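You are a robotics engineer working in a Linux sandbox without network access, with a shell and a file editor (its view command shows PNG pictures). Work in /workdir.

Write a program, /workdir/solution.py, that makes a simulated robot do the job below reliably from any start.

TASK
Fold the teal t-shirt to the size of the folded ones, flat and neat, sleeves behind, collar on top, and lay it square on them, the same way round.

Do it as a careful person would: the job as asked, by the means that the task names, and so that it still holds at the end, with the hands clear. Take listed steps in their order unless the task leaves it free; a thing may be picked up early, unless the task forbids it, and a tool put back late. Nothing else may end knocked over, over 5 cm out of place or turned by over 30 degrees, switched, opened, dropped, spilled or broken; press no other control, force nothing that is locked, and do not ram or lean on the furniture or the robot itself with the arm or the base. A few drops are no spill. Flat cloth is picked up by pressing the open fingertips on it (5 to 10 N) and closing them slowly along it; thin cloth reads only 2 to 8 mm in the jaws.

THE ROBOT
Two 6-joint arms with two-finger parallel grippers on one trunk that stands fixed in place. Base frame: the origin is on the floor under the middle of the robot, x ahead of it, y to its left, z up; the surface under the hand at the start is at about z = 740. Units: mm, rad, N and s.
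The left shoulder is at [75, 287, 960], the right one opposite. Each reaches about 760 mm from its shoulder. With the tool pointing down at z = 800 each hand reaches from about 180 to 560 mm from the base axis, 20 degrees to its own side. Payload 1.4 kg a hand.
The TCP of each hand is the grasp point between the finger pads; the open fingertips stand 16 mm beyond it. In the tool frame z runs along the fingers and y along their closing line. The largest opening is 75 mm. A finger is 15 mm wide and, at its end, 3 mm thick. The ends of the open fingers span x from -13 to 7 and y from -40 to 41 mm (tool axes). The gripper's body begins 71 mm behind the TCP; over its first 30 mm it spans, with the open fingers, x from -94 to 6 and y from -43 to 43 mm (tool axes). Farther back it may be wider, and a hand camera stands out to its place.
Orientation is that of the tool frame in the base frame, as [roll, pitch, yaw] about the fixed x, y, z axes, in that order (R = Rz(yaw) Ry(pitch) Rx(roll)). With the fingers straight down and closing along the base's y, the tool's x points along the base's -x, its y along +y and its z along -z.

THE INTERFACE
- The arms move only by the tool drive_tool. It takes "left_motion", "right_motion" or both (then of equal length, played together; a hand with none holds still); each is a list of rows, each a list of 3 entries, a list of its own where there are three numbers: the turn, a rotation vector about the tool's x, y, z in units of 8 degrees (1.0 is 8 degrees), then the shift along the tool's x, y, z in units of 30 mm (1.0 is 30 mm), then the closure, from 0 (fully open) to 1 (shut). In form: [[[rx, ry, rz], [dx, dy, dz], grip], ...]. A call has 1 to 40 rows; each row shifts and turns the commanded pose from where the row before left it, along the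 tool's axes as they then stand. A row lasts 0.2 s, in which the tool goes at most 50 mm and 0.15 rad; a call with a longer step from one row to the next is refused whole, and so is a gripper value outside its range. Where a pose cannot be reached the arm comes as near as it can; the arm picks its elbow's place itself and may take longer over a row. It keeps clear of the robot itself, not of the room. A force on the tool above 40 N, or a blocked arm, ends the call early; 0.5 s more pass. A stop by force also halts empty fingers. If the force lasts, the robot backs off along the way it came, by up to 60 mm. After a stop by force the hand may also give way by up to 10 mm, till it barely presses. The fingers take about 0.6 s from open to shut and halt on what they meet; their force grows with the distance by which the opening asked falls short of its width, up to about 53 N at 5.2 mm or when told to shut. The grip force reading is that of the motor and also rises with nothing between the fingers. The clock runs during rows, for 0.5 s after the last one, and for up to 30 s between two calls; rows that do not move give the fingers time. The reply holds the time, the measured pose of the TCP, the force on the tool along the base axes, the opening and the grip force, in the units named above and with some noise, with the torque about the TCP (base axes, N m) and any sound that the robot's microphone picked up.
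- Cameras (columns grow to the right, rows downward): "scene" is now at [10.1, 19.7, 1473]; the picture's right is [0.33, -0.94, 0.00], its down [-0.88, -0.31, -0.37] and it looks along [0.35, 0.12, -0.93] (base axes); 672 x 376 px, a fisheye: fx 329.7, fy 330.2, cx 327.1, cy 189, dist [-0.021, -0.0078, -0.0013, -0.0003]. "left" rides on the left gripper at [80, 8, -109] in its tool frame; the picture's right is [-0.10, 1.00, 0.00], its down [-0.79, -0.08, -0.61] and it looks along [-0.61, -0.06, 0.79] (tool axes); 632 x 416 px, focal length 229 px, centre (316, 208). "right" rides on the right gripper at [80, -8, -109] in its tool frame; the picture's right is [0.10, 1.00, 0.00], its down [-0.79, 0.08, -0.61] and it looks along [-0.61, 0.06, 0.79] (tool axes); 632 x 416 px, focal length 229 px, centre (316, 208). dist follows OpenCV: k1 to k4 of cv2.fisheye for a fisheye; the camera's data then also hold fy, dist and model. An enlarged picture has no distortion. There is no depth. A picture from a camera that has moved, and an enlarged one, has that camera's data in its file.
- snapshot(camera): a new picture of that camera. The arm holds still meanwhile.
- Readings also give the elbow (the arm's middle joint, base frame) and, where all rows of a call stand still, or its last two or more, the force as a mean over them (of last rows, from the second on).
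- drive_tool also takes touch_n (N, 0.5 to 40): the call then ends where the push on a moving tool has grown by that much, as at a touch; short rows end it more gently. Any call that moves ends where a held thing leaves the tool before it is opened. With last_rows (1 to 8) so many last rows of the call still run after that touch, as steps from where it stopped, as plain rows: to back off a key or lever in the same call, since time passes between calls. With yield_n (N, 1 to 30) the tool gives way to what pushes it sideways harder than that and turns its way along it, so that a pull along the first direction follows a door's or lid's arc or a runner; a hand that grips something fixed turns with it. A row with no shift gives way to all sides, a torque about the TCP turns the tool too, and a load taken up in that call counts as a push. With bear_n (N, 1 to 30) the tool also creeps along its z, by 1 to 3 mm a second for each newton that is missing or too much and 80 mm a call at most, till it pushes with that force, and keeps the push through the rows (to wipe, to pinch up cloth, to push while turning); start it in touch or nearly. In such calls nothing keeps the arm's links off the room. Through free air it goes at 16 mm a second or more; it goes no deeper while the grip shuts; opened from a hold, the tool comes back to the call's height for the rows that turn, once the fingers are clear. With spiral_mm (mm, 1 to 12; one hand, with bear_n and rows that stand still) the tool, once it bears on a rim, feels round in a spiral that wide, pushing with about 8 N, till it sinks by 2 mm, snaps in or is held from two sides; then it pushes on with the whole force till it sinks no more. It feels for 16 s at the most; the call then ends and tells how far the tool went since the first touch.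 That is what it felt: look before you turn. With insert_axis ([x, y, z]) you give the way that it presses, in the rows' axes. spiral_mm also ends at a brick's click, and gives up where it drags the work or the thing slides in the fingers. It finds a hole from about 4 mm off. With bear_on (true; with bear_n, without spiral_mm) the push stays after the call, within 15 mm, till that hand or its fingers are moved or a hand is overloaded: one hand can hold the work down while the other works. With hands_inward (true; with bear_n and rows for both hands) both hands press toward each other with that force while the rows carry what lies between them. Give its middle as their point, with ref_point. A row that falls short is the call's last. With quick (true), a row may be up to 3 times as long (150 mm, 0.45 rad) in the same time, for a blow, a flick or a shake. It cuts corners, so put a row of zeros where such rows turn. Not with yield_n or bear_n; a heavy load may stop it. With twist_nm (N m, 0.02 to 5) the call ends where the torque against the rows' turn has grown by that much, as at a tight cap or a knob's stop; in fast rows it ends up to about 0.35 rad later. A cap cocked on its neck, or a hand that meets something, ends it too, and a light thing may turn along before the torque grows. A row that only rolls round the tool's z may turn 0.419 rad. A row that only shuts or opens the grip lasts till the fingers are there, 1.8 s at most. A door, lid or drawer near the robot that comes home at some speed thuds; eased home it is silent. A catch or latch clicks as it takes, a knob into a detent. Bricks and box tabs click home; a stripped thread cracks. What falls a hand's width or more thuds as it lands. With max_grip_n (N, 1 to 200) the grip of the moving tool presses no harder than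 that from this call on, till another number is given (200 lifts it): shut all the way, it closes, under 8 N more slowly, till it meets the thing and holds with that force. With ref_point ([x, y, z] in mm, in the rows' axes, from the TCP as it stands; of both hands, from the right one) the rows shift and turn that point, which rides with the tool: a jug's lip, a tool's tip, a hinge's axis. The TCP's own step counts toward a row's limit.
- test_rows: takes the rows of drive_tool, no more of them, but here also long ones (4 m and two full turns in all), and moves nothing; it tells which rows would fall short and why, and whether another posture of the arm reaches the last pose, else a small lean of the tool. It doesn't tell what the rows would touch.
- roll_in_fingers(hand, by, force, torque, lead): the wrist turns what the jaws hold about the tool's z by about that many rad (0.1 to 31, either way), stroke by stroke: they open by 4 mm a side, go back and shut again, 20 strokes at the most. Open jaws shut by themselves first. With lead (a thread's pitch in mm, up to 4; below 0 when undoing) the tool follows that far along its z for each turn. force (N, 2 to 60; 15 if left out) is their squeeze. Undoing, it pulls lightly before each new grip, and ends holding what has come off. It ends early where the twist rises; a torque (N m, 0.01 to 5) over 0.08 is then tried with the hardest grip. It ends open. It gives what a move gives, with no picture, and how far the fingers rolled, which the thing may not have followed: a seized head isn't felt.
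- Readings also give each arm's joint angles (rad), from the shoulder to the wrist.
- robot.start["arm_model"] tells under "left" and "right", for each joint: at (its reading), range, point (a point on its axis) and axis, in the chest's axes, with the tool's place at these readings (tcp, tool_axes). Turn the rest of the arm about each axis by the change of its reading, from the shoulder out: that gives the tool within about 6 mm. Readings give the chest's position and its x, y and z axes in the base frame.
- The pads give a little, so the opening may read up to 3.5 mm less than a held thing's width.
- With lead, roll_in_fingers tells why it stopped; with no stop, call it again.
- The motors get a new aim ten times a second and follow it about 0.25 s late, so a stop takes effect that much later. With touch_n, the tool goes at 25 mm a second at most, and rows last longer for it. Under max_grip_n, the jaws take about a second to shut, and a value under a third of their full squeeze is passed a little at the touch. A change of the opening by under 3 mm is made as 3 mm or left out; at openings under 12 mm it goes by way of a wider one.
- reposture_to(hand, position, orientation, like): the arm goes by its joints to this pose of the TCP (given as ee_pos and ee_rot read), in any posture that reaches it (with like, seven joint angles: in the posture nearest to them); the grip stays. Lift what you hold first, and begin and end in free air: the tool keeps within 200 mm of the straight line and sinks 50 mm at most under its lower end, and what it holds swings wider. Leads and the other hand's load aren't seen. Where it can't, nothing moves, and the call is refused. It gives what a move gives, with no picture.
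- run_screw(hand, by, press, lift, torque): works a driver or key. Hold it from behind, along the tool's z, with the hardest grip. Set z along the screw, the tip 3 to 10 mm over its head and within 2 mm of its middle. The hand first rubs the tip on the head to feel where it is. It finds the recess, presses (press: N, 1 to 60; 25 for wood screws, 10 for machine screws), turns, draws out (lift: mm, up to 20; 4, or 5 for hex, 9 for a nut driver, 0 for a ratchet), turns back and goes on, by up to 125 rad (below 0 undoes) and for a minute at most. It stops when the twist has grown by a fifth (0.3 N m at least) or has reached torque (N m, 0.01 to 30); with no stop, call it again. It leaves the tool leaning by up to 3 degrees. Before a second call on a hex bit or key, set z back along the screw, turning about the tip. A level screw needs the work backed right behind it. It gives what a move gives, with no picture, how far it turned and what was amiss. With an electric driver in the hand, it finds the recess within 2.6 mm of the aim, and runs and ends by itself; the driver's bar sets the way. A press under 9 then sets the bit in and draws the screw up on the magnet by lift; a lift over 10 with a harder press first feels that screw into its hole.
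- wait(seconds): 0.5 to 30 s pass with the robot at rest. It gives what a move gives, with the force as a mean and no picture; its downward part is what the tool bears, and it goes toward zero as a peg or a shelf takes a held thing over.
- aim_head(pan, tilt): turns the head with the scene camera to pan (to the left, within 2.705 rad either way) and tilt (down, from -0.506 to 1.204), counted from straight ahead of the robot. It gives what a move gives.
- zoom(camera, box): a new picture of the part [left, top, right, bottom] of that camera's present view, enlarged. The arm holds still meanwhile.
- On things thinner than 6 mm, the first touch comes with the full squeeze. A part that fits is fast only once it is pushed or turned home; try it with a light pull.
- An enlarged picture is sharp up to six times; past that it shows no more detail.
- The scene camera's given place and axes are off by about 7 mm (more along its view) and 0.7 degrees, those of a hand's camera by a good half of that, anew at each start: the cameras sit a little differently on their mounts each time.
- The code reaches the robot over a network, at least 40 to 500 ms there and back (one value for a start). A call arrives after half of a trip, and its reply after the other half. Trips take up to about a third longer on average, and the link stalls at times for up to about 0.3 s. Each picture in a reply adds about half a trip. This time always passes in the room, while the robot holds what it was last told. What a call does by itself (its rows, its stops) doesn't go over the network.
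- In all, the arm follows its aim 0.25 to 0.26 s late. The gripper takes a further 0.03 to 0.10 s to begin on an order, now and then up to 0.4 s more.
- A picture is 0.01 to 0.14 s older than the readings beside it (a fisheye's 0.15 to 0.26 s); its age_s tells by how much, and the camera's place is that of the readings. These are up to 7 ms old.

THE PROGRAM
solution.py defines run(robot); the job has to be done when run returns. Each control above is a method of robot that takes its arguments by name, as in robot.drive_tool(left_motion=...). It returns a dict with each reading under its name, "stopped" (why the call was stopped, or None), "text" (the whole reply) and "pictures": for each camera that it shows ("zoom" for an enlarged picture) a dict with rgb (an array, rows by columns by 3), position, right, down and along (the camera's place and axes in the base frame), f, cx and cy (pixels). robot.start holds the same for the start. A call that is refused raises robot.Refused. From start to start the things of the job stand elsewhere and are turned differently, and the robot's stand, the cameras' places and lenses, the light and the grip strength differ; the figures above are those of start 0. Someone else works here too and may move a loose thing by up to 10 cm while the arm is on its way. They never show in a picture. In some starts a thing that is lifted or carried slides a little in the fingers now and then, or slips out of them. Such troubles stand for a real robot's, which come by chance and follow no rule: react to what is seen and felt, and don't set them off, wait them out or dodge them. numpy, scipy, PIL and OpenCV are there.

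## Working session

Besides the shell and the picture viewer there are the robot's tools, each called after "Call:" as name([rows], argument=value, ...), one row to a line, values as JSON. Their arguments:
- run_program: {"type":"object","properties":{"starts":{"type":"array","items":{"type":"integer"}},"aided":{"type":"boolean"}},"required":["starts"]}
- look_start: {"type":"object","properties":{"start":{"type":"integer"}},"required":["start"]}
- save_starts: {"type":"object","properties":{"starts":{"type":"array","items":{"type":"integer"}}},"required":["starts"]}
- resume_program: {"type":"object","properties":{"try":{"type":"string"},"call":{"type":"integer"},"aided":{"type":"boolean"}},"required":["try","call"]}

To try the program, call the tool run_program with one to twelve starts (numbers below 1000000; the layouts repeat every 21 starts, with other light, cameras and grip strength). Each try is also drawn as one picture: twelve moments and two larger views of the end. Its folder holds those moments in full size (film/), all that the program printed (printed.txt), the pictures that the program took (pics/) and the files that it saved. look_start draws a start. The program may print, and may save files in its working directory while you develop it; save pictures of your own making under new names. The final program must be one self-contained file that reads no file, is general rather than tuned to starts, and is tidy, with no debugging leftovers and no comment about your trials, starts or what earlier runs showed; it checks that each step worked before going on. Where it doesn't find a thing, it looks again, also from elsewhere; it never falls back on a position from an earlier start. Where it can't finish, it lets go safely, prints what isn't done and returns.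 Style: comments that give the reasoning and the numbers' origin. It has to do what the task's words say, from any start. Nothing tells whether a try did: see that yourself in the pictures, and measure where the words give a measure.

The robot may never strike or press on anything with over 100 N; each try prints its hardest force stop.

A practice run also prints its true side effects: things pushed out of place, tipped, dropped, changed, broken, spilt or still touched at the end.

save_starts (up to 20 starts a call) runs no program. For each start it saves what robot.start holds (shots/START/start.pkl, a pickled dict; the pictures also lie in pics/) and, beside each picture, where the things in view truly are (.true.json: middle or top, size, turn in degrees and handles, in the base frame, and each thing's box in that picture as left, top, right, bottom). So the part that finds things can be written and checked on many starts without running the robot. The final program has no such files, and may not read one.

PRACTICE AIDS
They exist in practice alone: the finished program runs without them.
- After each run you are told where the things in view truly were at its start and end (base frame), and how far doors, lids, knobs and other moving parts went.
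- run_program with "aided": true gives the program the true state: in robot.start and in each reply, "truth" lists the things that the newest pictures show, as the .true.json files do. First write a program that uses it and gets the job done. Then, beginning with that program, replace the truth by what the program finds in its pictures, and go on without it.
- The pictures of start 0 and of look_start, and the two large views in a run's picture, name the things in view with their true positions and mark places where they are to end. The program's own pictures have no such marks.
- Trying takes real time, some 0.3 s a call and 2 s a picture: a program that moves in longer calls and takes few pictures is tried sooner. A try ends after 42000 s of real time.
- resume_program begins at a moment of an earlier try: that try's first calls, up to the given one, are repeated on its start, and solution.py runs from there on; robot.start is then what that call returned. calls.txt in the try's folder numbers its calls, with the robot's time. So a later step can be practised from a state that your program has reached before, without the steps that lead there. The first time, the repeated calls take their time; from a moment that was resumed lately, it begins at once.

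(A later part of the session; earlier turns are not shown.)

View /workdir/pics/a.png

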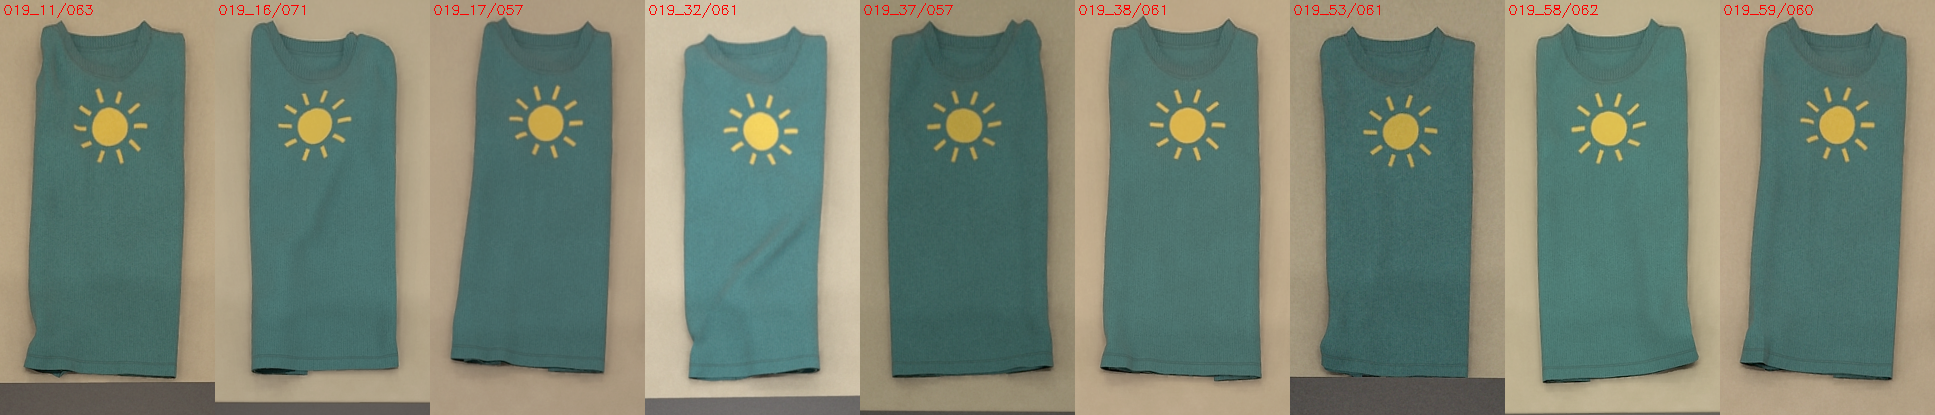

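View /workdir/pics/sheet.png

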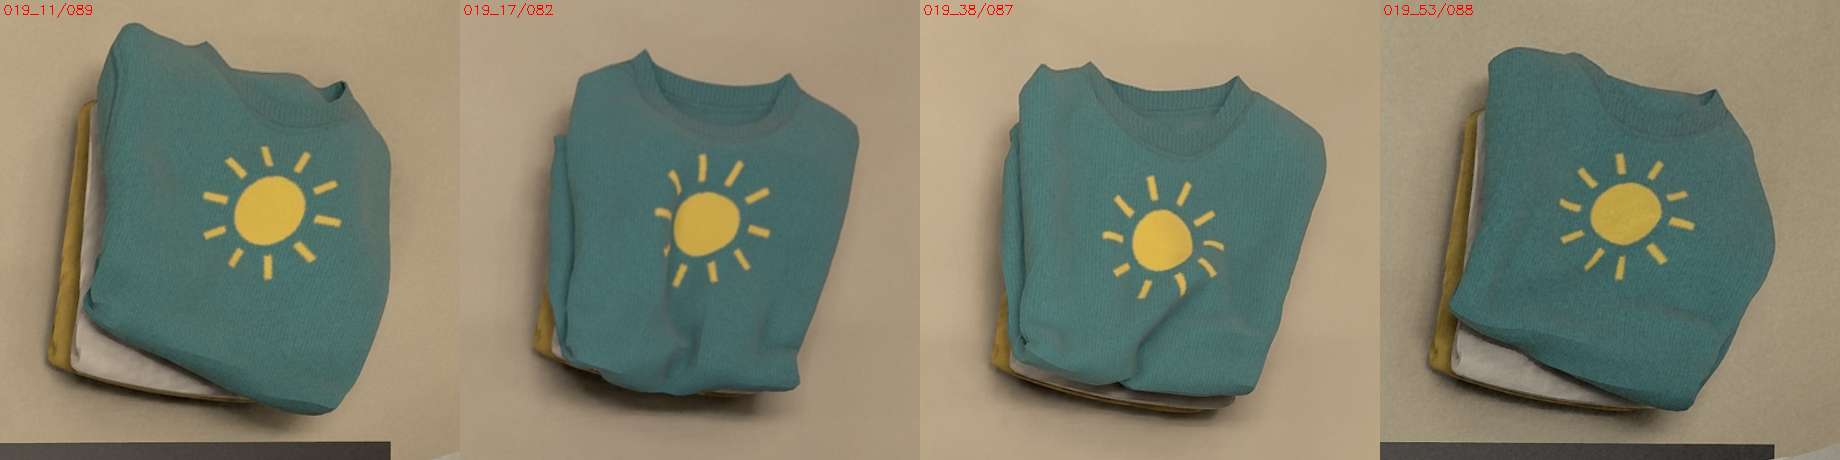

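```bash
cd /workdir && wc -l dev/*.py && cat dev/base.py
```

```text
   46 dev/al.py
  371 dev/base.py
   37 dev/coll.py
    8 dev/crop.py
   21 dev/ends.py
   16 dev/geo.py
  259 dev/job.py
   19 dev/kin.py
   11 dev/lay.py
  168 dev/lib.py
  135 dev/ops.py
   15 dev/sheet.py
   17 dev/tops.py
   19 dev/x1.py
   45 dev/x2.py
   55 dev/x3.py
 1242 total
import time
import cv2
import numpy as np
from scipy import ndimage
from scipy.optimize import least_squares, minimize
from scipy.spatial.transform import Rotation

import os, builtins
START = int(os.getcwd().rsplit('start', 1)[1]) if 'start' in os.getcwd() and os.getcwd()[-1].isdigit() else 0
def print(*a):
    with open('log.txt', 'a') as f: builtins.print(*a, file=f)
def say(*a):
    print(*a); builtins.print(*a)
np.set_printoptions(precision=1, suppress=True, linewidth=170)
HANDS = ('left', 'right')
SIDE = {'left': 1, 'right': -1}
UP = np.array([0., 0., 1.])
TABLE = 740.
CLOTH = 744.
TIP = 16.


FLIP = np.diag([-1., 1., -1.])


class Trouble(Exception):
    pass


def attitude(yaw, pitch=0., roll=0.):
    return Rotation.from_euler('ZXY', [yaw, roll, -pitch], degrees=True).as_matrix() @ FLIP


def angles(R):
    yaw, roll, pitch = Rotation.from_matrix(R @ FLIP).as_euler('ZXY', degrees=True)
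    return np.array([yaw, -pitch, roll])


def rotvec(R):
    return Rotation.from_matrix(R).as_rotvec()


def rotmat(v):
    return Rotation.from_rotvec(v).as_matrix()


class Frame:
    def __init__(self, origin, angle):
        self.origin, self.angle = np.array([origin[0], origin[1], 0.]), angle
        c, s = np.cos(np.radians(angle)), np.sin(np.radians(angle))
        self.u, self.v = np.array([c, s, 0.]), np.array([-s, c, 0.])

    def at(self, u, v, z=0.):
        return self.origin + u * self.u + v * self.v + z * UP

    def local(self, p):
        d = np.asarray(p)[..., :2] - self.origin[:2]
        return np.stack([d @ self.u[:2], d @ self.v[:2]], -1)


BASE = {'left': np.array([60., 300., 960.]), 'right': np.array([60., -300., 960.])}
UPPER, FORE = 264., 252.2
BODY = np.array([(x, y, z) for x in (6, -94) for y in (-43, 43) for z in (-71, -101, -130)]
                + [(x, y, z) for x in (65, 95) for y in (-22, 22) for z in (-95, -125)]
                + [(-3, y, -35) for y in (-14, 14)], float)
PLATE_X, PLATE_Z = 167., 852.


def margins(hand, tip, R, floor):
    x, z = R[:, 0], R[:, 2]
    tcp = tip - TIP * z
    wrist = tcp - 166.3 * z - 44 * x - BASE[hand]
    out = np.array([wrist[0], wrist[1], 0.]) / np.hypot(wrist[0], wrist[1])
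    dip = np.arctan2(z @ out, z[2]) % (2 * np.pi)
    r, h = wrist @ out - 74 * np.sin(dip) - 20, wrist[2] - 74 * np.cos(dip)
    span = np.hypot(r, h)
    elbow = np.arccos(np.clip((span ** 2 - UPPER ** 2 - FORE ** 2) / (2 * UPPER * FORE), -1, .995))
    shoulder = np.arctan2(r, h) - np.arctan2(FORE * np.sin(elbow), UPPER + FORE * np.cos(elbow))
    bend = dip - shoulder - elbow - np.arctan2(60, 245)
    x0 = np.cos(dip) * out - np.sin(dip) * UP
    roll = np.arctan2(np.cross(x0, x) @ z, x0 @ x)
    body = tcp + BODY @ R.T
    dx, dz = body[:, 0] - PLATE_X, body[:, 2] - PLATE_Z
    plate = np.where((dx > 0) & (dz > 0), np.hypot(dx, dz), np.maximum(dx, dz))
    return np.concatenate([[(UPPER + FORE - span - 16) / 200, 1.466 - abs(bend), 1.98 - abs(roll)],
                           (plate - 24) / 200, (body[:-2, 2] - floor) / 200])


def feasible(hand, tips, want, weights=(1, 1, 1), floor=750., guess=None, bias=None):
    want, weights = np.radians(want), np.array(weights, float)
    shift, turn = bias or (np.zeros(3), np.eye(3))

    def room(d):
        R = attitude(*np.degrees(want + d))
        return np.concatenate([margins(hand, t - shift, turn.T @ R, floor) for t in tips])

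    d = np.zeros(3)
    if room(d).min() < 0:
        d = minimize(lambda d: (weights * d * d).sum() / weights.max(), d if guess is None else np.radians(guess) - want, method='SLSQP',
                     constraints={'type': 'ineq', 'fun': room}, bounds=[(-1.5, 1.5)] * 3,
                     options={'maxiter': 80, 'ftol': 1e-8}).x
        if room(d).min() < -.01: print('  nosolve', hand, tips[0], np.degrees(d), room(d).argmin(), round(room(d).min(), 2))
    return np.degrees(want + d)


class Arms:
    def __init__(self, robot):
        self.robot, self.state = robot, robot.start
        self.aim = {h: self.reading(h) for h in HANDS}
        self.opening = {h: self.width(h) if self.state[h + '_finger_force'] < 8 else 0. for h in HANDS}
        self.bias = {h: (np.zeros(3), np.eye(3)) for h in HANDS}
        self.goal = dict(self.aim)
        self.n = 0; self.verbose = False

    def call(self, name, **args):
        reply = getattr(self.robot, name)(**args); self.n += 1
        if 'left_ee_pos' in reply:
            self.state = reply
        return reply

    def width(self, h):
        return self.state[h + '_gripper_width']

    def reading(self, h):
        R = Rotation.from_euler('xyz', self.state[h + '_ee_rot']).as_matrix()
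        return np.array(self.state[h + '_ee_pos']) + TIP * R[:, 2], R

    def actual(self, h):
        (tip, R), (shift, turn) = self.reading(h), self.bias[h]
        return tip + shift, turn @ R

    def planned(self, h):
        (tip, R), (shift, turn) = self.aim[h], self.bias[h]
        return tip + shift, turn @ R

    def show(self, tag, hs=HANDS):
        f = lambda v: ','.join(f'{x:.0f}' for x in v)
        o = f"[{self.n} t={self.state['clock']:.0f}] {tag}"
        for h in hs:
            T, R = self.actual(h); P, S = self.planned(h)
            o += f" | {h[0]} {f(T)} a{f(angles(R))} e{f(T-P)} r{f(np.degrees(rotvec(R@S.T)))} F{f(self.state[h+'_contact_force'])} w{self.width(h)}"
        print(o)

    def rows(self, paths, step, turn_step):
        """paths: hand -> [(tip, R, opening)]"""
        count = max(map(len, paths.values()))
        last = {h: self.aim[h] for h in paths}
        rows, poses = {h: [] for h in paths}, {h: [] for h in paths}
        for k in range(count):
            nxt = {}
            for h, path in paths.items():
                tip, R, opening = path[min(k, len(path) - 1)]
                shift, turn = self.bias[h]
                nxt[h] = (tip - shift, turn.T @ R, self.opening[h] if opening is None else opening)
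            parts = 1 + int(max(max(np.linalg.norm(nxt[h][0] - last[h][0]) / step,
                                    np.linalg.norm(rotvec(last[h][1].T @ nxt[h][1])) / turn_step) for h in paths))
            for h in paths:
                (T0, R0), (T1, R1, opening) = last[h], nxt[h]
                spin = rotvec(R0.T @ R1) / parts
                for j in range(1, parts + 1):
                    T, R = T0 + (T1 - T0) * j / parts, R0 @ rotmat(spin * j)
                    Tp, Rp = last[h]
                    shift = Rp.T @ (T - TIP * R[:, 2] - Tp + TIP * Rp[:, 2])
                    rows[h].append([(spin / np.radians(8)).tolist(), (shift / 30).tolist(), float(np.clip(1 - opening / 75, 0, 1))])
                    poses[h].append((T, R, opening))
                    last[h] = (T, R)
        return rows, poses

    def clear(self, paths):
        every = 1 + max(map(len, paths.values())) // 38
        rows = self.rows({h: path[:-1:every] + path[-1:] for h, path in paths.items()}, 1000, 3)[0]
        text = self.call('test_rows', **{h + '_motion': rows[h] for h in paths})['text']
        if 'fall short' in text: print('   test:', text[:300])
        return 'would fall short' not in text

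    def drive(self, paths, step=45., turn_step=.13, tag='', **options):
        rows, poses = self.rows(paths, step, turn_step)
        total = len(next(iter(rows.values())))
        for i in range(0, total, 40):
            reply = self.call('drive_tool', **{h + '_motion': rows[h][i:i + 40] for h in paths}, **options)
            short = bool(reply['stopped']) or 'out of reach' in reply['text']
            for h in paths:
                T, R, self.opening[h] = poses[h][min(i + 40, total) - 1]
                self.aim[h] = (T, R)
            std = ('clock', 'left_', 'right_', 'chest', 'head pan', 'left joints allow', 'right joints allow')
            ex = [l[:220] for l in reply['text'].split('\n') if not l.startswith(std + ('hardest', 'stops so'))]
            if self.verbose or ex: self.show(tag, list(paths))
            for e in ex: print('    !', e)
            if short or 'bear_n' in options:
                for h in paths:
                    self.aim[h] = self.reading(h)
            if short:
                return False
        return True

    def settle(self, goals, tolerance=2.5, tries=2, axes=(1, 1, 1)):
        for _ in range(tries):
            paths = {}
            for h, (tip, R) in goals.items():
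                (T, S), (Tp, Sp) = self.actual(h), self.planned(h)
                miss, skew = (tip - T) * axes, rotvec(R @ S.T)
                if np.linalg.norm(miss) > tolerance or np.linalg.norm(skew) > .02:
                    paths[h] = [(Tp + miss, rotmat(skew) @ Sp, None)]
            if not paths:
                return
            self.drive(paths, tag='settle')

    def track(self, paths, parts, tag=''):
        count = len(next(iter(paths.values())))
        ends = np.linspace(0, count, parts + 1).astype(int)
        lag = {h: np.zeros(3) for h in paths}
        for i, k in zip(ends, ends[1:]):
            new = {h: .8 * np.clip(self.planned(h)[0] - self.actual(h)[0], -25, 25) for h in paths}
            self.must({h: [(T + lag[h] + (new[h] - lag[h]) * min(1, (j + 1) / 3), R, w) for j, (T, R, w) in enumerate(path[i:k])] for h, path in paths.items()}, tag=tag)
            lag = new
            print('   track', tag, *[self.actual(h)[0] - path[k - 1][0] for h, path in paths.items()])

    def plan(self, ways, weights=(1, 1, 1), floor=750.):
        """ways: hand -> [(tip, (yaw, pitch, roll), opening)]"""
        paths = {}
        for h, way in ways.items():
            paths[h], guess = [], None
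            for tip, want, opening in way:
                guess = feasible(h, [tip], want, weights, floor, guess, self.bias[h])
                paths[h].append((tip, attitude(*guess), opening))
        return paths

    def follow(self, ways, **options):
        return self.drive(self.plan(ways), **options)

    def travel(self, goals, tag='travel'):
        """goals: hand -> (tip, angles, opening); by an arc round the arm's own base"""
        ways = {}
        for h, (tip, want, opening) in goals.items():
            start, R = self.planned(h)
            first = angles(R)
            z0, z1 = (complex(*(p - BASE[h])[:2]) for p in (start, tip))
            way = []
            if abs(z1 - z0) > 70:
                high = [max(p[2], CRUISE) for p in (start, tip)]
                if start[2] < CRUISE - 20:
                    way.append((np.array([*start[:2], CRUISE]), first, None))
                for t in np.linspace(0, 1, 2 + int(abs(z1 - z0) / 80))[1:]:
                    z = np.interp(t, (0, 1), np.abs([z0, z1])) * np.exp(1j * np.interp(t, (0, 1), np.angle([z0, z1])))
                    way.append((np.array([*(BASE[h][:2] + [z.real, z.imag]), np.interp(t, (0, 1), high)]), first + (np.array(want) - first) * t, opening))
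            ways[h] = way
        paths = self.plan(ways)
        for h, (tip, want, opening) in goals.items():
            paths[h].append((tip, attitude(*feasible(h, [tip], want, bias=self.bias[h])), opening))
        self.must(paths, tag=tag)

    def must(self, paths, **options):
        if not self.drive(paths, **options):
            raise Trouble('a move was cut short ' + options.get('tag', ''))

    def park(self, hands=HANDS):
        self.travel({h: (*PARK[h], None) for h in hands}, tag='park')


CRUISE = 850.
PARK = {'left': (np.array([290., 440., 880.]), (0, 0, 0)), 'right': (np.array([270., -620., 880.]), (-30, 0, 0))}


def project(cam, points):
    d = np.asarray(points, float) - cam['position']
    x, y, z = d @ cam['right'], d @ cam['down'], d @ cam['along']
    if cam.get('model') == 'fisheye':
        r = np.hypot(x, y) + 1e-9
        t, k = np.arctan2(r, z), cam['dist']
        t = t * (1 + k[0] * t ** 2 + k[1] * t ** 4 + k[2] * t ** 6 + k[3] * t ** 8)
        return np.stack([cam['cx'] + cam['f'] * t * x / r, cam['cy'] + cam['fy'] * t * y / r], -1)
    return np.stack([cam['cx'] + cam['f'] * x / z, cam['cy'] + cam['f'] * y / z], -1)


MAP_X, MAP_Y = np.arange(100., 900.), np.arange(-750., 650.)


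def top_view(cam, z):
    X, Y = np.meshgrid(MAP_X, MAP_Y, indexing='ij')
    uv = project(cam, np.stack([X, Y, np.full_like(X, z)], -1)).astype(np.float32)
    return cv2.remap(cam['rgb'], uv[..., 0], uv[..., 1], cv2.INTER_LINEAR)


def square(n):
    return np.ones((n, n), np.uint8)


def segment(rgb):
    """Returns the teal mask and where nothing dark hides its border."""
    f = cv2.GaussianBlur(rgb, (3, 3), 0).astype(np.float32)
    red, cool = f[..., 0], (f[..., 1] + f[..., 2]) / 2
    table = red > .75 * np.percentile(red[red > 0], 90)
    mask = cool > 1.36 * np.median(cool[table] / red[table]) * red + 3
    dark = ~mask & (red < .42 * np.median(red[table]))
    dark = cv2.dilate(cv2.erode(dark.astype(np.uint8), square(7)), square(21))
    return cv2.morphologyEx(mask.astype(np.uint8), cv2.MORPH_OPEN, square(3)), dark == 0


class Outline:
    def __init__(self, cam, z, thick=2.):
        self.heights, self.view = (z - thick / 2, z + thick / 2), top_view(cam, z)
        mask, clear = segment(self.view)
        mask = cv2.morphologyEx(mask, cv2.MORPH_CLOSE, square(5))
        rim = max(cv2.findContours(mask, cv2.RETR_EXTERNAL, cv2.CHAIN_APPROX_NONE)[0], key=cv2.contourArea)
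        self.mask = cv2.drawContours(np.zeros_like(mask), [rim], 0, 1, -1)
        rim = rim[:, 0]
        self.points = np.stack([MAP_X[rim[:, 1]], MAP_Y[rim[:, 0]]], 1)
        self.clear = clear[rim[:, 1], rim[:, 0]]
        self.field = ndimage.gaussian_filter(cv2.distanceTransform(1 - self.mask, cv2.DIST_L2, 5) - cv2.distanceTransform(self.mask, cv2.DIST_L2, 5), 1.5)

    def distance(self, p):
        return ndimage.map_coordinates(self.field, [p[..., 0] - MAP_X[0], p[..., 1] - MAP_Y[0]], order=1, mode='nearest')


def register(cam, tip, outline, prior):
    mask, clear = segment(cam['rgb'])
    rims = [k[:, 0] for k in cv2.findContours(mask, cv2.RETR_EXTERNAL, cv2.CHAIN_APPROX_NONE)[0] if cv2.contourArea(k) > 200]
    if not rims:
        return None
    p = np.vstack(rims)
    p = p[clear[p[:, 1], p[:, 0]] & (p.min(1) > 2) & (p[:, 0] < mask.shape[1] - 3) & (p[:, 1] < mask.shape[0] - 3)][::3]
    rays = cam['along'] + np.outer((p[:, 0] - cam['cx']) / cam['f'], cam['right']) + np.outer((p[:, 1] - cam['cy']) / cam['f'], cam['down'])
    rays /= np.linalg.norm(rays, axis=1)[:, None]

    def hits(x, rays, z):
        turn = rotmat(x[3:])
        eye, r = tip + turn @ (cam['position'] - tip) + x[:3], rays @ turn.T
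        reach = (z - eye[2]) / np.minimum(r[:, 2], -.05)
        return eye + r * reach[:, None], reach, -r[:, 2]

    def gaps(x):
        return np.minimum(*(outline.distance(hits(x, rays, z)[0]) for z in outline.heights))

    x = np.concatenate([prior[0], rotvec(prior[1])])
    ground, reach, steep = hits(x, rays, outline.heights[0])
    use = (ground[:, 0] > 205) & (steep > .15)
    rays, sigma = rays[use], (.7 + (reach / cam['f'] + np.ptp(outline.heights) / 8) / np.maximum(steep, .1))[use]
    if len(rays) < 30:
        return None
    spread, expect = np.array([15, 15, 5, .05, .05, .05]), np.array([0, 0, 3, 0, 0, 0])
    share = np.sqrt(40 / max(len(rays), 120))
    for scale in (30, 10, 3, 1.5, 1):
        weight = share / sigma / np.hypot(1, gaps(x) / sigma / scale)
        fit = least_squares(lambda x: np.concatenate([gaps(x) * weight, (x - expect) / spread]), x,
                            x_scale=spread, jac='3-point', max_nfev=15)
        x = fit.x
    miss = np.median(abs(gaps(x) / sigma))
    sd = np.sqrt(np.diag(np.linalg.inv(fit.jac.T @ fit.jac)))
    print(f'   reg d{x[:3]} r{np.degrees(x[3:])} miss {miss:.2f} n{len(rays)} sd{sd[:3]}{np.degrees(sd[3:])}')
    return (x[:3], rotmat(x[3:])), miss


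PILE_TOP = 782.


def find_pile(cam):
    view = top_view(cam, PILE_TOP - 9)
    f = cv2.GaussianBlur(view, (5, 5), 0).astype(np.float32) + 1
    red, blue = f[..., 0], f[..., 2]
    table = red > .75 * np.percentile(red[red > 5], 90)
    pale = (blue / red > 1.11 * np.median((blue / red)[table])) & (red > .55 * np.median(red[table]))
    pale = cv2.morphologyEx(cv2.morphologyEx(pale.astype(np.uint8), cv2.MORPH_CLOSE, square(5)), cv2.MORPH_OPEN, square(15))
    best = None
    for rim in cv2.findContours(pale, cv2.RETR_EXTERNAL, cv2.CHAIN_APPROX_NONE)[0]:
        p = np.stack([MAP_X[rim[:, 0, 1]], MAP_Y[rim[:, 0, 0]]], 1)
        centre, size, angle = cv2.minAreaRect(p.astype(np.float32))
        fill = cv2.contourArea(rim) / (size[0] * size[1] + 1)
        if 150 < min(size) and max(size) < 290 and fill > .8 and (best is None or fill > best[0]):
            f = Frame(centre, (angle + 45) % 90 - 45)
            best = fill, f, np.ptp(f.local(p), axis=0)
    return best, view, pale
```

```bash
cd /workdir && cat dev/job.py
```

```text
class Job:
    span = (-360, 440)
    widths = []

    def __init__(self, robot):
        self.arms = Arms(robot)
        self.scene = None

    def look(self, z=743., thick=2.):
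        a = self.arms
        uv = project(self.scene, [(x, y, z) for x in (190, 780) for y in self.span])
        lo, hi = np.maximum(uv.min(0), 0), np.minimum(uv.max(0), [671, 375])
        cam = a.call('zoom', camera='scene', box=[int(k) for k in (*lo, *hi)])['pictures']['zoom']
        self.shirt = Outline(cam, z, thick)
        return self.shirt

    def see_pile(self):
        self.scene = self.arms.call('snapshot', camera='scene')['pictures']['scene']
        found = find_pile(self.scene)[0]
        if found is None:
            raise Trouble('no pile')
        _, pile, size = found
        self.pile = Frame(pile.origin, pile.angle - 1.5)
        print('  pile', self.pile.origin, round(self.pile.angle, 1), size)
        return self.pile

    def sight(self, h):
        a = self.arms
        cam = a.call('snapshot', camera=h)['pictures'][h]
        found = register(cam, a.reading(h)[0], self.shirt, a.bias[h])
        if found and found[1] < 1:
            a.bias[h] = found[0]
            return True
        return False

    def pinch(self, spots, width=40., force=8., rows=12, z=CLOTH, tries=3):
        "spots: hand -> (point, attitude, way further onto the cloth); gives where the hands landed"
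        a = self.arms
        todo, landed = list(spots), {}
        for h in todo:
            a.bias[h] = (a.bias[h][0] * [1, 1, 0], np.eye(3))
        for attempt in range(tries):
            tips = {h: np.array([*spots[h][0][:2], z]) + 5 * attempt * spots[h][2] for h in todo}
            pose = lambda h, high, level: feasible(h, [tips[h] + high * UP], spots[h][1], (5, 1, level), bias=a.bias[h])
            a.travel({h: (tips[h] + 55 * UP, pose(h, 55, 3), width) for h in todo}, tag='over')
            for h in todo:
                self.sight(h)
            low = {h: attitude(*pose(h, 14, 30)) for h in todo}
            low = {h: (tips[h] + 14 * UP - 8 * R[:, 2] * [1, 1, 0], R) for h, R in low.items()}
            a.must({h: [(T, R, width)] for h, (T, R) in low.items()}, step=20, tag='near')
            a.settle(low, axes=(1, 1, 0))
            a.must({h: [(*a.planned(h), width)] * 6 for h in todo}, bear_n=force + attempt, tag='bear')
            for h in todo:
                landed[h] = a.actual(h)[0]
                print('   landed', h, a.actual(h)[0] - tips[h], angles(a.actual(h)[1]), angles(low[h][1]))
            for _ in range(4):
                now = max(a.width(h) for h in todo)
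                steps = np.linspace(now, 0, int(now / width * rows) + 2)[1:]
                if a.drive({h: [(*a.planned(h), w) for w in (*steps, 0, 0)] for h in todo}, bear_n=force + attempt, tag='pinch'):
                    break
            a.show('PINCH', todo)
            self.widths += [a.width(h) for h in todo]
            for h in todo:
                a.bias[h] = (a.bias[h][0] + UP * (z - a.actual(h)[0][2]), a.bias[h][1])
            todo = [h for h in todo if not 1.5 < a.width(h) < 12]
            if not todo:
                return landed
            a.must({h: [(a.planned(h)[0] + UP * d, a.planned(h)[1], w) for d, w in ((8, 0), (16, width), (30, width))] for h in todo}, tag='again')
        raise Trouble('no hold')

    def edge_frame(self, side):
        """frame with origin at the middle of the hem, along the side seam of that side; and the sleeve tip"""
        p = self.shirt.points
        corner = p[np.argmax(p @ [-1, side])]
        seam = p[(p[:, 0] > corner[0] + 15) & (p[:, 0] < corner[0] + 200) & (abs(p[:, 1] - corner[1]) < 70)]
        dx, dy, x, y = cv2.fitLine(seam.astype(np.float32), cv2.DIST_HUBER, 0, .01, .01).ravel()
        f = Frame((x, y), np.degrees(np.arctan(dy / dx)))
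        f = Frame(f.at(f.local(corner)[0], -side * 166), f.angle)
        uv = f.local(p)
        tip = uv[side * uv[:, 1] > (side * uv[:, 1]).max() - 3].mean(0)
        print('  frame', f.origin, round(f.angle, 1), 'tip', tip, 'top', uv[:, 0].max().round())
        return f, tip

    def profile(self, f, us=(20, 120, 220, 320, 400)):
        uv = f.local(self.shirt.points)
        return f'u {uv[:, 0].min():.0f} {uv[:, 0].max():.0f} v ' + ' '.join(f'{uv[abs(uv[:, 0] - u) < 4, 1].min():.0f}:{uv[abs(uv[:, 0] - u) < 4, 1].max():.0f}' for u in us if (abs(uv[:, 0] - u) < 4).any())

    def hold_edge(self, side, f, near, far, z):
        a = self.arms
        own, cross = HANDS[::side]
        spot = lambda u, v: (f.at(u, side * v), (f.angle, 0, 0), -side * f.v)
        landed = self.pinch({cross: spot(*near)}, z=z)
        tip, R = a.planned(cross)
        a.must(a.plan({cross: [(tip + 14 * UP * t, angles(R) + ((f.angle, -10, side * 35) - angles(R)) * t, 0) for t in (.25, .5, .75, 1)]}), tag='lean')
        landed.update(self.pinch({own: spot(*far)}, z=z))
        return {h: f.local(landed[h]) * [1, side] for h in HANDS}

    def swing(self, side, to, arc_of, sweep, sink):
        """drags the held points to the start of arc_of, carries them along it and lets go with a sweep"""
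        a = self.arms
        own, cross = HANDS[::side]
        y0 = {h: angles(a.planned(h)[1]) for h in HANDS}; p0 = {h: a.planned(h)[0] for h in HANDS}
        inward = -side * to.v
        for lean, pitch in ((35, -10), (35, 0), (45, 0), (28, 0)):
            want = {own: np.array([to.angle, 0, 0]), cross: np.array([to.angle, pitch, side * lean])}
            first = {h: arc_of(h, 0) for h in HANDS}
            n = int(max(np.linalg.norm(first[own] - p0[own]) / 14, 6))
            drag, arc, away = ({h: [] for h in HANDS} for _ in range(3))
            for h in HANDS:
                for t in np.linspace(0, 1, n + 1)[1:]:
                    drag[h].append((p0[h] + (first[h] - p0[h]) * [t, t, min(1, 3 * t)], y0[h] + (want[h] - y0[h]) * min(1, n * t / 6), 0))
                arc[h] = [(arc_of(h, k), want[h], 0) for k in np.linspace(0, 1, 21)[1:]]
                for t in (0, *np.linspace(.1, 1, 7)):
                    away[h].append((arc[h][-1][0] + inward * sweep * t - UP * t * sink, want[h], 30))
                for t in (.5, 1):
                    away[h].append((arc[h][-1][0] + inward * sweep + UP * t * 45, want[h], 30))
            drag, arc, away = a.plan(drag), a.plan(arc), a.plan(away)
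            if a.clear({h: drag[h] + arc[h] + away[h] for h in HANDS}):
                break
        print('  lean', lean, pitch)
        a.must(drag, tag='drag'); a.settle({h: drag[h][-1][:2] for h in HANDS}, tries=1, tolerance=6); a.show('drag')
        a.must(arc, tag='fold'); a.settle({h: arc[h][-1][:2] for h in HANDS}, tries=1); a.show('fold')
        print('   goal', *[arc[h][-1][0] for h in HANDS])
        a.drive({h: [(T + a.planned(h)[0] - arc[h][-1][0], R, w) for T, R, w in away[h]] for h in HANDS}, tag='away')
        a.park()

    def fold_side(self, side, crease=85., high=35):
        f, tip = self.edge_frame(side)
        own, cross = HANDS[::side]
        uv = self.hold_edge(side, f, (38, 166 - 8), (tip[0] - 8, abs(tip[1]) - 15), CLOTH)
        for h in HANDS:
            uv[h][1] -= 18
        r = {own: uv[own][1] - crease - 14, cross: max(uv[cross][1] - crease - 4, 8)}
        to = Frame((f.origin[0], side * max(side * f.origin[1] + 20, -50)), f.angle)
        def arc_of(h, k):
            k = .1 + .9 * k
            return to.at(uv[h][0], side * (uv[h][1] - r[h] * (1 - np.cos(np.pi * k))), CLOTH + 18 + (high - 18) * k + (.85 * r[h] + 8) * np.sin(np.pi * k))
        self.swing(side, to, arc_of, 70, 13)
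        return to

    def roll_over(self, side, far=380., high=50, sweep=50, sink=12, short=17, lift=70):
        f, _ = self.edge_frame(-side)
        p = f.local(self.shirt.points)
        near, far = ((u, (side * p[abs(p[:, 0] - u) < 8, 1]).max() - 8) for u in (45, far))
        print('  crease', near[1] + 8, far[1] + 8)
        uv = self.hold_edge(side, f, near, far, CLOTH + 2)
        to = Frame((max(f.origin[0], 210), 15 if side > 0 else -20), 0)
        def arc_of(h, k):
            c = uv[h][1] + 8
            top = c + 65
            t0, t1 = np.arcsin(lift / top), np.pi - np.arcsin(high / top)
            t = t0 + (t1 - t0) * k
            return to.at(uv[h][0], side * np.interp(-np.cos(t), (-np.cos(t0), -np.cos(t1)), (154 + c, short - c)), CLOTH + top * np.sin(t))
        self.swing(side, to, arc_of, sweep, sink)
        return to

    def press_slide(self, spots, z, shift, force, turn=0.):
        a = self.arms
        a.travel({h: (np.array([*p[:2], z + 40]), (yaw, 0, 0), 75) for h, (p, yaw) in spots.items()})
        low = a.plan({h: [(np.array([*p[:2], z + 12]), (yaw, 0, 0), 75)] for h, (p, yaw) in spots.items()}, (1, 1, 10))
        a.must(low, step=20, tag='low')
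        a.must({h: [(*a.planned(h), 75)] * 6 for h in spots}, bear_n=force, tag='press'); a.show('press', list(spots))
        ts = np.linspace(0, 1, 2 + int(np.linalg.norm(shift) / 7))[1:]
        a.drive(a.plan({h: [(a.planned(h)[0] + shift * t, (yaw + turn * t, 0, 0), 75) for t in ts] for h, (p, yaw) in spots.items()}, (1, 1, 10)), bear_n=force, tag='slide'); a.show('slid', list(spots))
        a.drive({h: [(a.planned(h)[0] + 45 * UP, a.planned(h)[1], 75)] for h in spots}, step=20)
        a.park(list(spots))

    def strip_frame(self):
        p = self.shirt.points
        (x, y), _, angle = cv2.minAreaRect(p.astype(np.float32))
        f = Frame((x, y), (angle + 45) % 90 - 45)
        for _ in range(2):
            uv = f.local(p); us = np.linspace(uv[:, 0].min() + 30, uv[:, 0].max() - 60, 12)
            lo = np.array([uv[abs(uv[:, 0] - u) < 5, 1].min() for u in us]); hi = np.array([uv[abs(uv[:, 0] - u) < 5, 1].max() for u in us])
            k, c = np.polyfit(us, (lo + hi) / 2, 1)
            f = Frame(f.at(0, c), f.angle + np.degrees(k))
        uv = f.local(p)
        f = Frame(f.at(np.median(uv[(abs(uv[:, 1]) < 70) & (uv[:, 0] < 0), 0]), 0), f.angle)
        return f, f.local(p)[:, 0].max(), (hi - lo)[0]

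    def slide_pile(self, pile, shift):
        a, h = self.arms, 'right'
        side = 1 if shift @ pile.v > 0 else -1
        contact = pile.origin - shift * 95 / abs(shift @ pile.v) - side * 8 * pile.v + (TABLE + 6) * UP
        start, end = contact - side * 40 * pile.v, contact + shift
        heading = [np.degrees(np.arctan2(*(p - BASE[h])[1::-1])) for p in (start, end)]
        way = min((1, -1), key=lambda w: max(abs(pile.angle + w * 90 - k) for k in heading))
        want = (pile.angle + way * 90, way * side * 22, 0)
        a.bias[h] = (a.bias[h][0], np.eye(3))
        pose = lambda p: attitude(*feasible(h, [p], want, (10, 1, 3), bias=a.bias[h]))
        a.travel({h: (start + 60 * UP, angles(pose(start + 60 * UP)), 75)})
        a.must({h: [(start + 10 * UP, pose(start), 75)]}, step=20, tag='beside')
        a.drive({h: [(*a.planned(h), 75)] * 5}, bear_n=5, tag='table'); a.show('table', [h])
        a.bias[h] = (a.bias[h][0] + UP * (TABLE - a.actual(h)[0][2]), a.bias[h][1])
        line = [*np.linspace(start, contact, 5), *np.linspace(contact, end, 2 + int(np.linalg.norm(shift) / 10))[1:]]
        path = [(p + 2 * UP, pose(p), 75) for p in line]
        a.must({h: path}, tag='push'); a.show('pushed', [h]); print('   goal', end)
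        a.settle({h: path[-1][:2]}, tolerance=6, tries=1, axes=(1, 1, 0))
        back = a.planned(h)[0] - side * 30 * pile.v
        a.must({h: [(back, path[-1][1], 75), (back + 60 * UP, pose(back + 60 * UP), 75)]}, step=25, tag='off')
        a.park([h])

    def fetch_pile(self):
        pile = self.see_pile()
        if pile.origin[1] > -295:
            return None
        shift = np.array([380., -250, 0]) - pile.origin
        slant = np.clip(shift @ pile.u / (shift @ pile.v), -.4, .4)
        way = pile.v + slant * pile.u
        shift = way * shift[1] / way[1]
        self.slide_pile(pile, shift)
        self.see_pile()
        say(' pile', pile.origin[:2], round(pile.angle), 'miss', (self.pile.origin - pile.origin - shift)[:2], round(self.pile.angle - pile.angle))
        return pile

    def lay(self, top_len=238., inset=22., over=15., spread=4., width=50., tilt=35., end_u=-88., end_z=24., sweep=0., lean=28.):
        a, pile = self.arms, self.pile
        f, length, wide = self.strip_frame()
        waist = length - top_len
        p = f.local(self.shirt.points); row = p[abs(p[:, 0] - waist) < 8, 1]
        edge = {'left': row.max(), 'right': row.min()}
        print('  strip', f.origin, f.angle, length, wide, edge)
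        self.pinch({h: (f.at(waist, edge[h] - SIDE[h] * inset), (f.angle - SIDE[h] * 90, lean, 0), -SIDE[h] * f.v) for h in HANDS}, z=CLOTH + 3, width=width, rows=14)
        p0 = {h: a.planned(h)[0] for h in HANDS}; half = np.linalg.norm(p0['left'] - p0['right']) / 2
        mid = (p0['left'] + p0['right']) / 2
        offset = f.local(mid)[1] - (edge['left'] + edge['right']) / 2
        def paths(steps):
            return a.plan({h: [(Frame(c, angle).at(0, SIDE[h] * (half + spread * k), c[2]), (angle - SIDE[h] * 90, lean, SIDE[h] * tilt * k), 0) for c, angle, k in steps] for h in HANDS}, weights=(1, 1, .1))
        top = PILE_TOP + top_len - width / 2 + 15
        steps = [(mid + UP * (top - mid[2]) * t, f.angle, t) for t in np.linspace(0, 1, 18)[1:]]
        far, near = pile.at(114 + over, offset, top), pile.at(end_u, offset, PILE_TOP + end_z)
        c0 = steps[-1][0]
        steps += [(c0 + (far - c0) * t, f.angle + (pile.angle - f.angle) * t, 1) for t in np.linspace(0, 1, 20)[1:]]
        low = far - 20 * UP
        down = [(low + (near - low) * [t + .25 * t * (1 - t), t + .25 * t * (1 - t), t - .25 * t * (1 - t)], pile.angle, 1) for t in np.linspace(0, 1, 22)]
        carry, down = paths(steps), paths(down)
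        a.clear({h: carry[h] + down[h] for h in HANDS})
        a.track(carry, 3, 'carry'); a.show('far'); a.call('snapshot', camera='scene')
        a.track(down, 2, 'down'); a.settle({h: down[h][-1][:2] for h in HANDS}, tries=1, tolerance=5); a.show('laid')
        print('   goal', *[down[h][-1][0] for h in HANDS])
        for h in HANDS: a.call('snapshot', camera=h)
        away = {}
        for h in HANDS:
            tip, R = a.planned(h)
            away[h] = [(tip, angles(R), w) for w in (10, 20, 28)]
            if sweep:
                away[h] += [(tip - sweep * t * pile.u + SIDE[h] * 10 * t * pile.v, angles(R), 28) for t in (.3, .6, 1)]
                tip = away[h][-1][0]
            away[h] += [(tip + t * (SIDE[h] * 35 * pile.v + 30 * UP), angles(R), 28) for t in (.25, .5, .75, 1)]
            away[h].append((away[h][-1][0] + 40 * UP, angles(R), 28))
        a.drive(a.plan(away, weights=(1, 1, .1)), tag='open')
        a.park()

    def see_packet(self):
        y = self.pile.origin[1]
        self.span = (y - 220, y + 220); self.look(790)
        return self.profile(self.pile, (-90, -45, 0, 45, 90))
```

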